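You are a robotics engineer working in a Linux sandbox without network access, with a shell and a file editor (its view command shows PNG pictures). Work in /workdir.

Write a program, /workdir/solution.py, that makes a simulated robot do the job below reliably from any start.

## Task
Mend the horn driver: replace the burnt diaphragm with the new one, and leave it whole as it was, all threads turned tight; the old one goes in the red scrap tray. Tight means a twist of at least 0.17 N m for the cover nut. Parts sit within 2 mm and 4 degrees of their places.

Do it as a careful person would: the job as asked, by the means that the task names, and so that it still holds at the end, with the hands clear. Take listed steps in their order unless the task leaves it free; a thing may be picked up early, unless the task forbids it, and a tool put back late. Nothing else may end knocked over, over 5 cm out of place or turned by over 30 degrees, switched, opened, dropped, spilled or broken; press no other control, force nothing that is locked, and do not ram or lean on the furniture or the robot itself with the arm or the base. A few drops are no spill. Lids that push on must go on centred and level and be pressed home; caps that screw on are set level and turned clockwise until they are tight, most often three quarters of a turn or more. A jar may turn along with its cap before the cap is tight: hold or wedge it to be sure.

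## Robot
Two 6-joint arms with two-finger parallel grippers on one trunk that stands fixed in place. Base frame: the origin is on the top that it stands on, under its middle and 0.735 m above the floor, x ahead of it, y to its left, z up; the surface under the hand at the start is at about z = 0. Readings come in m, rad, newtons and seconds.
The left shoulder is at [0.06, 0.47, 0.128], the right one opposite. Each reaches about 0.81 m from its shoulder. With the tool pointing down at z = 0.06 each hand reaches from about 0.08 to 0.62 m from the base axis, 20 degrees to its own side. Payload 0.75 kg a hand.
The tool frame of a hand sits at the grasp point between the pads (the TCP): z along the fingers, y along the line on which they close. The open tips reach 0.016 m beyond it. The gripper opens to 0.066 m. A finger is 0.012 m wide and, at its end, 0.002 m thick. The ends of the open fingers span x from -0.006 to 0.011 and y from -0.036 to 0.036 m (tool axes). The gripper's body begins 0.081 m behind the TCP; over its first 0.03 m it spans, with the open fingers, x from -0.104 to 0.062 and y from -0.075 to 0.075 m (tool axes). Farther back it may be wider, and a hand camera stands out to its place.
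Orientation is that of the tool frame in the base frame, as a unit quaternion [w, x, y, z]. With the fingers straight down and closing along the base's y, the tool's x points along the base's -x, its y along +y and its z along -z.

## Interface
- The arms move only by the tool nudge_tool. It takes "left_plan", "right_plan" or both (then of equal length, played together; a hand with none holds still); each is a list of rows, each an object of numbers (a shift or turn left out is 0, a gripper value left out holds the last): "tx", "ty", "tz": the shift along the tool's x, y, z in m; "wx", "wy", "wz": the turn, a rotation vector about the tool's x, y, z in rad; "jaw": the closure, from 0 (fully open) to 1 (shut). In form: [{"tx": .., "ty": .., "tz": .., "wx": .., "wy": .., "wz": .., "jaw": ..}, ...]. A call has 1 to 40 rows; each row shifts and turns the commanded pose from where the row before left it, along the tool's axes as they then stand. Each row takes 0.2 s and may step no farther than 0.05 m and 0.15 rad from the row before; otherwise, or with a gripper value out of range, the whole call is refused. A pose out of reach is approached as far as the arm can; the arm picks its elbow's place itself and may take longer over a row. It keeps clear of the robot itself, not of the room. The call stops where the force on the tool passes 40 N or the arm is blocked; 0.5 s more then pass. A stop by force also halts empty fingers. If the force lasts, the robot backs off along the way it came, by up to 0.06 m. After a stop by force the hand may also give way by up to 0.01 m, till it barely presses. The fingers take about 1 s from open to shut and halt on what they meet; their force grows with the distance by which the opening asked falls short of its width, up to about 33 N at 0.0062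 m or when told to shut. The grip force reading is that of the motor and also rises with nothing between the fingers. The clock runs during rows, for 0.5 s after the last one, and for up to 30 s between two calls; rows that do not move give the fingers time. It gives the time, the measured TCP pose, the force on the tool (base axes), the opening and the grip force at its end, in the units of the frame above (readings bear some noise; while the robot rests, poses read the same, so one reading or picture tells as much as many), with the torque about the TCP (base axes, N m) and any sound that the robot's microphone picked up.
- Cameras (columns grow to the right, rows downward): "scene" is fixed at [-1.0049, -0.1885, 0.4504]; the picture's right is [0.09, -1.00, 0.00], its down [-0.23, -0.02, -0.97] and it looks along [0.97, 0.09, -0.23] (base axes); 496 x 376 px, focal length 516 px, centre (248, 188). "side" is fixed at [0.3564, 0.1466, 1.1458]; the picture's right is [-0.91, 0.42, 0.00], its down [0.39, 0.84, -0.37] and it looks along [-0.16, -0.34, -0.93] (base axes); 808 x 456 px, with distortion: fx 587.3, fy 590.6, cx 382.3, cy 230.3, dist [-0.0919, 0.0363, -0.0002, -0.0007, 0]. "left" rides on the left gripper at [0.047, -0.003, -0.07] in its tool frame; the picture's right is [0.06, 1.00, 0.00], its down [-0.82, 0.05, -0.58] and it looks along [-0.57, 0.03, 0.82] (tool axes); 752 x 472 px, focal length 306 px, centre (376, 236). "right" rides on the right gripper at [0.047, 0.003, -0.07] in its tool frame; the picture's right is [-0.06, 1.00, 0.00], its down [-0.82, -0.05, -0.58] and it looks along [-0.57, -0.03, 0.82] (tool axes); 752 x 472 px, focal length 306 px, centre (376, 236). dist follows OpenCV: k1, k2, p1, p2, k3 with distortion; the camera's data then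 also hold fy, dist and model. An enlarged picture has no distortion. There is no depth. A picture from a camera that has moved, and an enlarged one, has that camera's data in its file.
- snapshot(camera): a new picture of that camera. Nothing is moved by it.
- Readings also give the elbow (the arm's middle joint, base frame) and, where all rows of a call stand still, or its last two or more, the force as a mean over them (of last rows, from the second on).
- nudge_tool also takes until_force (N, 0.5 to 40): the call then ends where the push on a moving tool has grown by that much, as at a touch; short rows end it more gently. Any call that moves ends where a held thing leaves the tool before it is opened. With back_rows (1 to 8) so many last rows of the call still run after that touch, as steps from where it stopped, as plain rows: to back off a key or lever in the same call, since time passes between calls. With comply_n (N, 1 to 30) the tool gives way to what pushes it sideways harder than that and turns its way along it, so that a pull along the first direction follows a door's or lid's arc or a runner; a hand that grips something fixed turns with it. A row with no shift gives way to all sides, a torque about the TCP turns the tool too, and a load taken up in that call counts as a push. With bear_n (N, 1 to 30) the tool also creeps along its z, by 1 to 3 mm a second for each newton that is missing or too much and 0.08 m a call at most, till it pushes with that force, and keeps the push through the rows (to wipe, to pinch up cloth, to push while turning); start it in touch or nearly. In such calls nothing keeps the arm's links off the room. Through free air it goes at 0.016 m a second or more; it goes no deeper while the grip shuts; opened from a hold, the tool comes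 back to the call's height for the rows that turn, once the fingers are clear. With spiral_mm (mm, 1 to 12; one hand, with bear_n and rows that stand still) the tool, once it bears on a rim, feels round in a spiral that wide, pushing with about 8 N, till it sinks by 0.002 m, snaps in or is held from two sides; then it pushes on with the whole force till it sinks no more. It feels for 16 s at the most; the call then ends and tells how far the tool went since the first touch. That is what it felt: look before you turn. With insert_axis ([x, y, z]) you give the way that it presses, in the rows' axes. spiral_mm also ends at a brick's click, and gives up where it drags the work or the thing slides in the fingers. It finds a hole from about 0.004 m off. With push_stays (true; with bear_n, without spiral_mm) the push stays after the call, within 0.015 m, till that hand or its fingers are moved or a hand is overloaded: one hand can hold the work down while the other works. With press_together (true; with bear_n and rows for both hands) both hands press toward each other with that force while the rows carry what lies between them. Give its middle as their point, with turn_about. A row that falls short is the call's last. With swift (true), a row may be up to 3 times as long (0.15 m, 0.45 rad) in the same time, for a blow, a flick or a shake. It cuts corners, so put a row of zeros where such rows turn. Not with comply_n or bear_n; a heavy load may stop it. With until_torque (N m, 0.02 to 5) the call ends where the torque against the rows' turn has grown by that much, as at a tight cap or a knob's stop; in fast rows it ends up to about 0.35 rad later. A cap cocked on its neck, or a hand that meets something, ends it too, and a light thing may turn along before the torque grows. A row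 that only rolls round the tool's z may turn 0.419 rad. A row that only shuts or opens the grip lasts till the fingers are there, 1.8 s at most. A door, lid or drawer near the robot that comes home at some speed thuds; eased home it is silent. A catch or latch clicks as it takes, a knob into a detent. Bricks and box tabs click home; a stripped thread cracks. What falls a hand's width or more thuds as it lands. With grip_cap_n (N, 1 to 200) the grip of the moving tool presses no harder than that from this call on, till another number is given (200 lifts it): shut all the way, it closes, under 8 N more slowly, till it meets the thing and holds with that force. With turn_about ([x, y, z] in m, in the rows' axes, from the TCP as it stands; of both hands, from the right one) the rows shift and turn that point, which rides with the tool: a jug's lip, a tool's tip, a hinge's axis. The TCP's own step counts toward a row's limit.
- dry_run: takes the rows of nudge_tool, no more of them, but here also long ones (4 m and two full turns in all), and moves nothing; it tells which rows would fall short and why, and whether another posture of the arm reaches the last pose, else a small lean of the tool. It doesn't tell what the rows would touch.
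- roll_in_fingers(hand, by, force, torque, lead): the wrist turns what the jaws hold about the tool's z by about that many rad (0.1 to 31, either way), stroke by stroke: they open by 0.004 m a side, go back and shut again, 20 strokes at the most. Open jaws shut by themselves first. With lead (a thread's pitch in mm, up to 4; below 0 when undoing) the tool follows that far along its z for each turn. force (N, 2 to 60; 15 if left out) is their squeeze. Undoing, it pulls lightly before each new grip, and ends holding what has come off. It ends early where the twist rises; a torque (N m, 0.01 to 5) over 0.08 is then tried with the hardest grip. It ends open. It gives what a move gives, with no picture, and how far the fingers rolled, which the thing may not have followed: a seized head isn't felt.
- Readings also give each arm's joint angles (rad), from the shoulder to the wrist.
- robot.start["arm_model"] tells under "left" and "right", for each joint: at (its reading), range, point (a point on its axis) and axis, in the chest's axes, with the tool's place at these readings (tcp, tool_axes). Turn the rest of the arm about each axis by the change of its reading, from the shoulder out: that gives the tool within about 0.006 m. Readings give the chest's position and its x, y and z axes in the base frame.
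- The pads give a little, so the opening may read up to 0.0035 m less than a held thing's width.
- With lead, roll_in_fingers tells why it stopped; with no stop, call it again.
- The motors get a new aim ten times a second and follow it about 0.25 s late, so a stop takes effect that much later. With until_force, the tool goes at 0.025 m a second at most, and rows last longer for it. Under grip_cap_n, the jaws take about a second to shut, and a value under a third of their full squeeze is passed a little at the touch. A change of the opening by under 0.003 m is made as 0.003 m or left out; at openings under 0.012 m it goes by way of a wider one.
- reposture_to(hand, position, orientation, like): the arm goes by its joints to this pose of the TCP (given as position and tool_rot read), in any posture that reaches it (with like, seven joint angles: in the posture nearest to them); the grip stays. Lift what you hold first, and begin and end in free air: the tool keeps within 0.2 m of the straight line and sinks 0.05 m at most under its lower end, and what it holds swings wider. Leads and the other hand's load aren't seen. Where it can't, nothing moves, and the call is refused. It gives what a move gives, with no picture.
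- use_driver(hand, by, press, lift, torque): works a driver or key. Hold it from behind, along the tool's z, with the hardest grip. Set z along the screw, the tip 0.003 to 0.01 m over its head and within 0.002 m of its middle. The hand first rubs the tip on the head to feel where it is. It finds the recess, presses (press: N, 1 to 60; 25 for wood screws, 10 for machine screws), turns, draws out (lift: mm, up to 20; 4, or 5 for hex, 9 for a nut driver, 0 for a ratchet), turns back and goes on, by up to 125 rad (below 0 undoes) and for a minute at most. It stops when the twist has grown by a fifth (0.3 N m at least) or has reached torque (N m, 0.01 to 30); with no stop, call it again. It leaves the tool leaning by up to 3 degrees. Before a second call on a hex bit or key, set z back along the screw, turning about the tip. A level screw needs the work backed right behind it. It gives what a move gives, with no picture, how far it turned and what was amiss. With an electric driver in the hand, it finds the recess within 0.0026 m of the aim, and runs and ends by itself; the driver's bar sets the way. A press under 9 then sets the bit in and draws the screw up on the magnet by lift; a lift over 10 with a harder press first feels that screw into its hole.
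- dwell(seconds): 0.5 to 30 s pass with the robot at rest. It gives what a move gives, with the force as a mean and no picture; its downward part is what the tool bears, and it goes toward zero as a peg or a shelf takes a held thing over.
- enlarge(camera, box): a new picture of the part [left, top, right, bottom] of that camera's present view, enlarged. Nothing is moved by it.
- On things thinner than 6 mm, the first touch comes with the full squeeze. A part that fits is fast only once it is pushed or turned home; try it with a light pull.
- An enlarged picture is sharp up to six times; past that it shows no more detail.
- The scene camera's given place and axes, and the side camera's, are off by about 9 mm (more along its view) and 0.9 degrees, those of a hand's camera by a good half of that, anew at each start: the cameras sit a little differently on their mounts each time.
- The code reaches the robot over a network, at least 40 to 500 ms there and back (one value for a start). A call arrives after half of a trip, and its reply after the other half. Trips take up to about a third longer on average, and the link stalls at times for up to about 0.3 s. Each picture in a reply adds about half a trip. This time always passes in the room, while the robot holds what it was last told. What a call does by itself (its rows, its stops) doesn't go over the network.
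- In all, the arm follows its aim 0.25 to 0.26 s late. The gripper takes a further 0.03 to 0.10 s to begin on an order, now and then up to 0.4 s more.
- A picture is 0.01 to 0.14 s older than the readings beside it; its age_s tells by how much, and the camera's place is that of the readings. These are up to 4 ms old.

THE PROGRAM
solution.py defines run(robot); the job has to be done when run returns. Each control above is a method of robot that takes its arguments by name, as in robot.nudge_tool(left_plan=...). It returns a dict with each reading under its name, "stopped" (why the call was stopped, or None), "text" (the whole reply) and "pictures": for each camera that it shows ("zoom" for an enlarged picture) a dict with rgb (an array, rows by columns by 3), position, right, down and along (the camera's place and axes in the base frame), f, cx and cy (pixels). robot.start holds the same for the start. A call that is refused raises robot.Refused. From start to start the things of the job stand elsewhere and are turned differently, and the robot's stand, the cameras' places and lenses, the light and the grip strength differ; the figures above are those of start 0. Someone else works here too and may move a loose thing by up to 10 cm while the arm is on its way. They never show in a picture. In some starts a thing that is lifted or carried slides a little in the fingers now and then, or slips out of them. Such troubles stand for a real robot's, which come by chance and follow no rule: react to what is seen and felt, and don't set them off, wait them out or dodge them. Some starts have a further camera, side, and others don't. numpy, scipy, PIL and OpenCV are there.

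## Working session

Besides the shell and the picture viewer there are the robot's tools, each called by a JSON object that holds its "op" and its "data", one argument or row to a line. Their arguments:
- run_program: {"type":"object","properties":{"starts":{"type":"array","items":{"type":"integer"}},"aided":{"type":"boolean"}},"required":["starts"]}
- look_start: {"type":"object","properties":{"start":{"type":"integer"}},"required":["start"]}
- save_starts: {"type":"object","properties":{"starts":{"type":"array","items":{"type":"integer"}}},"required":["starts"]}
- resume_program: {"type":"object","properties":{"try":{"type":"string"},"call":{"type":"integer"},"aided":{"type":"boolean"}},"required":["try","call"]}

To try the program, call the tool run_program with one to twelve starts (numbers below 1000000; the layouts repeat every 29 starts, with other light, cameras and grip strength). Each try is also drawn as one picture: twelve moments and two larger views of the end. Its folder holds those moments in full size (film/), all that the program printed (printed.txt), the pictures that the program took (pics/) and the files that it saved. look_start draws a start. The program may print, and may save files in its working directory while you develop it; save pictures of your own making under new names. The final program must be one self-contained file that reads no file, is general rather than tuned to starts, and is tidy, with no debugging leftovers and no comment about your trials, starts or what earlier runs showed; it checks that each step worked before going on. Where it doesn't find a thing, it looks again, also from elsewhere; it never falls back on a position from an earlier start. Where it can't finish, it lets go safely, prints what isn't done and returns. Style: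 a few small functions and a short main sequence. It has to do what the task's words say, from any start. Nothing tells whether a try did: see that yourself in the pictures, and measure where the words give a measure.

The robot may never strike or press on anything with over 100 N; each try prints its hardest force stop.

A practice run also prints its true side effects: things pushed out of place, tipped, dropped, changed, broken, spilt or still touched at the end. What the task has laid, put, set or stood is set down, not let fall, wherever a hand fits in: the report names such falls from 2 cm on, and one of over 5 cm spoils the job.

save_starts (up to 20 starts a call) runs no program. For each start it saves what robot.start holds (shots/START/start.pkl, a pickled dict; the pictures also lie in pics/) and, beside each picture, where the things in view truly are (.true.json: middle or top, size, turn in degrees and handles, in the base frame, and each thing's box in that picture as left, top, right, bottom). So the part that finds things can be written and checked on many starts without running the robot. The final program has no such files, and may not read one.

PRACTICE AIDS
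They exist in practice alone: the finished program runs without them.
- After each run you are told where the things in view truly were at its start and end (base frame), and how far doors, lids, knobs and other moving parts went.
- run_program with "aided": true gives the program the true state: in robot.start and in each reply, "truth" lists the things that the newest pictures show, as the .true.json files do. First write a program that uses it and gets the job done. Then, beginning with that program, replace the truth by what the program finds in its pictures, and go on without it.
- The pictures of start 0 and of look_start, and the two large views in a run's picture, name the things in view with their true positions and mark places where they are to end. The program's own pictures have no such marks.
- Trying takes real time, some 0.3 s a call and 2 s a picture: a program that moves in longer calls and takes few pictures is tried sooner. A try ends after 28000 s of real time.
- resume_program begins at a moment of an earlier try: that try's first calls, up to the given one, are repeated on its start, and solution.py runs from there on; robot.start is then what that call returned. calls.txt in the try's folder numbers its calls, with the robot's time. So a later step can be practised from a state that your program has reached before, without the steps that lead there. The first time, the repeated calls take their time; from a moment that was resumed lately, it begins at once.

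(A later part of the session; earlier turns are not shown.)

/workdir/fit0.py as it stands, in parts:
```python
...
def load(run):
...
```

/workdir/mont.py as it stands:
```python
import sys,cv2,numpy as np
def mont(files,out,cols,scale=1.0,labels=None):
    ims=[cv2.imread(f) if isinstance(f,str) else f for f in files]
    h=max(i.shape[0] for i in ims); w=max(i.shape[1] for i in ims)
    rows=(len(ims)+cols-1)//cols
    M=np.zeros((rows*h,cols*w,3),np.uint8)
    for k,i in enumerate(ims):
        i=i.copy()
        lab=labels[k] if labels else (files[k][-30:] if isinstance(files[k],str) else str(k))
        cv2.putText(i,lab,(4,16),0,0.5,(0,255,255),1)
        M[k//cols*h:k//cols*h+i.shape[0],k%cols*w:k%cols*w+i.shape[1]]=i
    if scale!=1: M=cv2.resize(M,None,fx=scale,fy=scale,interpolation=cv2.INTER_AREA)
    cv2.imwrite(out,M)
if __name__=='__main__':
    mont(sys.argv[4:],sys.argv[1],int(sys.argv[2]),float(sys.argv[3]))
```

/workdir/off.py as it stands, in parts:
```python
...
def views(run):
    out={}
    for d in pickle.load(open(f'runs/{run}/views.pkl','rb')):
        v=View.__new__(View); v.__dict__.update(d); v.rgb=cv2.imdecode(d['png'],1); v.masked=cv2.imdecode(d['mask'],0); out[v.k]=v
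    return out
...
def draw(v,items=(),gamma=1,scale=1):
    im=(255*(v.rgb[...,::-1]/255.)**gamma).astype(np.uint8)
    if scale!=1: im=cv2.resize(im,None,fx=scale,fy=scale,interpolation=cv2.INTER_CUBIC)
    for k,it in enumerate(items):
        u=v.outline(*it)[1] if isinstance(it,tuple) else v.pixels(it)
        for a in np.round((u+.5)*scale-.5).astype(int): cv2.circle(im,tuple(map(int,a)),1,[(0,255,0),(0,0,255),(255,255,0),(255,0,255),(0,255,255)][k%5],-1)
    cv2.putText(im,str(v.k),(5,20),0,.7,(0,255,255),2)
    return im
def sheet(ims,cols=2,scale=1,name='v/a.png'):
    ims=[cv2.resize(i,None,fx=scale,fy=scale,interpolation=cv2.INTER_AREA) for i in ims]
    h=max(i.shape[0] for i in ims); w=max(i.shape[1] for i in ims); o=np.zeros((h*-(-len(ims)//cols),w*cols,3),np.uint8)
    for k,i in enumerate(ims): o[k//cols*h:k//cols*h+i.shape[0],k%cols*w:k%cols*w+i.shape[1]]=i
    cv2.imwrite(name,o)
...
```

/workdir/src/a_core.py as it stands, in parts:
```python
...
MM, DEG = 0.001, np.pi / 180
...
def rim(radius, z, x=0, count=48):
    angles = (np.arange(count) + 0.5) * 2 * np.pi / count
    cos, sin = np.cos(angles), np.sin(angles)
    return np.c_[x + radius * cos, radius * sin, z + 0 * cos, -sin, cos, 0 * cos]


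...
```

View /workdir/v/a.png

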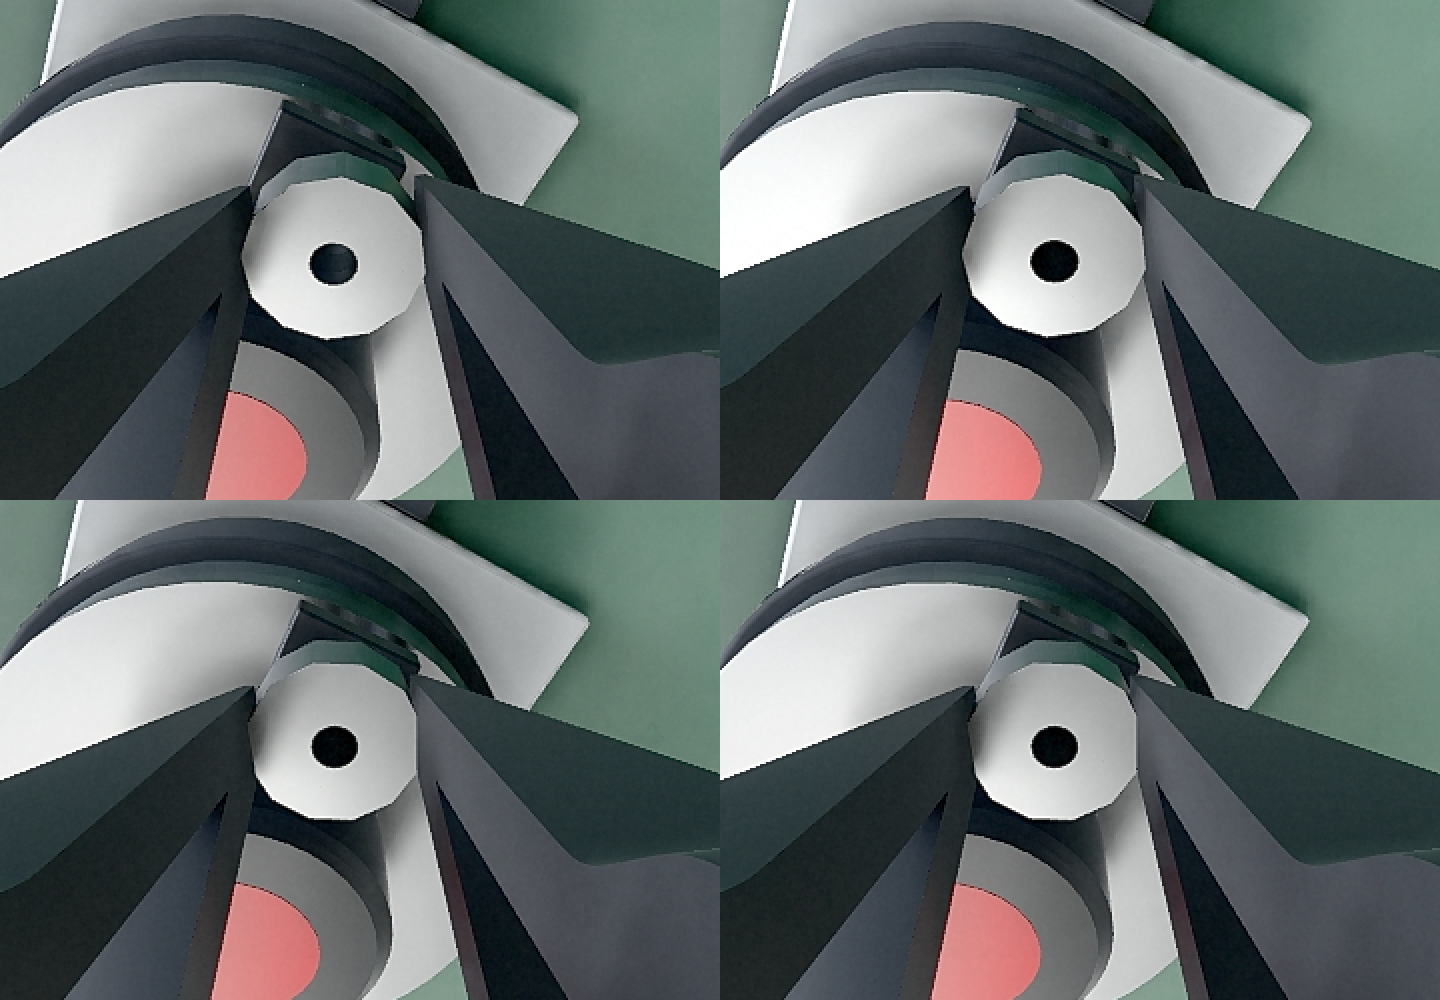

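View /workdir/runs/012_start5/film.png

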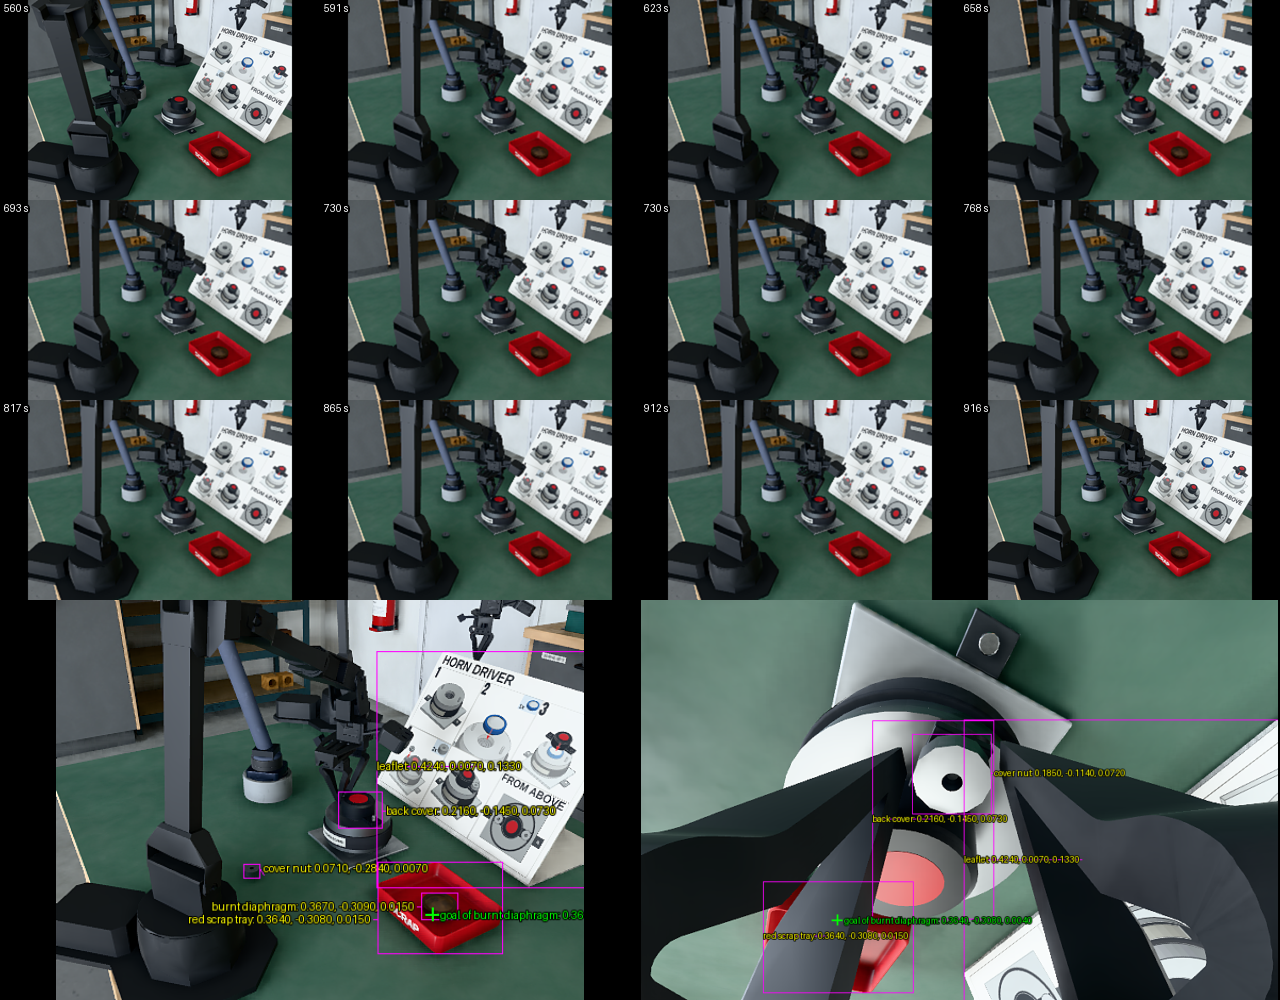

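```bash
cd /workdir && python3 - <<'E'
exec(open('off.py').read())
import json
for s in range(29):
    st=pickle.load(open(f'shots/{s}/start.pkl','rb'))
    T={}
    for f in glob.glob(f'shots/{s}/pics/*.true.json'):
        for t in json.load(open(f))['things']: T[t['name']]=t
    g=lambda n:T[n]['centre'][:2] if n in T else None
    print(s,np.round(st['right_position'],2).tolist(),g('back cover'),g('new diaphragm'),g('leaflet'),T.get('leaflet',{}).get('yaw'))
V=views('009_start5'); W=views('010_start5')
def cyl(r,z,x=0): return rim(r*MM,z*MM,x*MM,24)[:,:3]
sheet([draw(v,[cyl(40,0),cyl(40,40),cyl(40,65),cyl(20,100,-10),cyl(20,150,-25)],gamma=.7)[150:,300:620] for v in (V[66],V[124],W[188])],3,1.5)
E
```

```text
0 [0.28, -0.31, 0.36] [0.216, -0.145] [0.043, -0.093] [0.405, 0.004] -39.0
1 [0.26, -0.33, 0.35] [0.216, -0.145] [0.077, -0.173] [0.411, -0.016] -53.0
2 [0.33, -0.35, 0.27] [0.145, -0.074] [0.096, -0.213] [0.363, 0.055] -49.0
3 [0.28, -0.32, 0.35] [0.216, -0.145] [0.054, -0.098] [0.406, 0.0] -46.0
4 [0.38, -0.44, 0.29] [0.145, -0.074] [0.02, -0.187] [0.29, 0.098] -52.0
5 [0.27, -0.32, 0.36] [0.216, -0.145] [0.069, -0.08] [0.424, 0.007] -47.0
6 [0.36, -0.42, 0.28] [0.216, -0.145] [0.071, -0.105] [0.439, -0.043] -35.0
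7 [0.26, -0.38, 0.37] [0.145, -0.074] [0.018, -0.1] None None
8 [0.28, -0.31, 0.31] [0.216, -0.145] [0.118, -0.027] [0.356, 0.068] -49.0
9 [0.38, -0.44, 0.29] [0.216, -0.145] [0.132, -0.044] None None
10 [0.28, -0.31, 0.33] [0.216, -0.145] [0.05, -0.104] [0.449, -0.037] -43.0
11 [0.29, -0.3, 0.32] [0.216, -0.145] [0.109, -0.049] [0.378, -0.054] -44.0
12 [0.28, -0.31, 0.35] [0.145, -0.074] [0.044, -0.125] [0.398, 0.01] -33.0
13 [0.26, -0.37, 0.28] [0.216, -0.145] [0.12, -0.029] [0.316, 0.092] -58.0
14 [0.27, -0.42, 0.27] [0.145, -0.074] [0.089, -0.228] None None
15 [0.3, -0.44, 0.35] [0.216, -0.145] [0.069, -0.112] None None
16 [0.29, -0.36, 0.29] [0.145, -0.074] [0.095, -0.182] [0.352, 0.025] -38.0
17 [0.3, -0.4, 0.34] [0.216, -0.145] [0.102, -0.042] None None
18 [0.3, -0.42, 0.27] [0.216, -0.145] [0.109, -0.026] None None
19 [0.27, -0.32, 0.34] [0.216, -0.145] [0.019, -0.139] [0.368, 0.003] -39.0
20 [0.28, -0.31, 0.36] [0.145, -0.074] [0.072, -0.187] None None
21 [0.31, -0.35, 0.3] [0.216, -0.145] [0.118, -0.049] [0.393, -0.018] -30.0
22 [0.31, -0.36, 0.35] [0.145, -0.074] [0.038, -0.184] [0.38, -0.002] -57.0
23 [0.34, -0.42, 0.33] [0.145, -0.074] [0.059, -0.182] None None
24 [0.27, -0.38, 0.32] [0.145, -0.074] [0.043, -0.188] None None
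25 [0.28, -0.43, 0.3] [0.145, -0.074] [0.023, -0.178] [0.196, 0.153] -33.0
26 [0.29, -0.3, 0.34] [0.216, -0.145] [0.357, -0.153] [0.4, 0.039] -47.0
27 [0.33, -0.47, 0.3] [0.216, -0.145] [0.078, -0.175] None None
28 [0.33, -0.48, 0.27] [0.145, -0.074] [0.071, -0.238] None None
```

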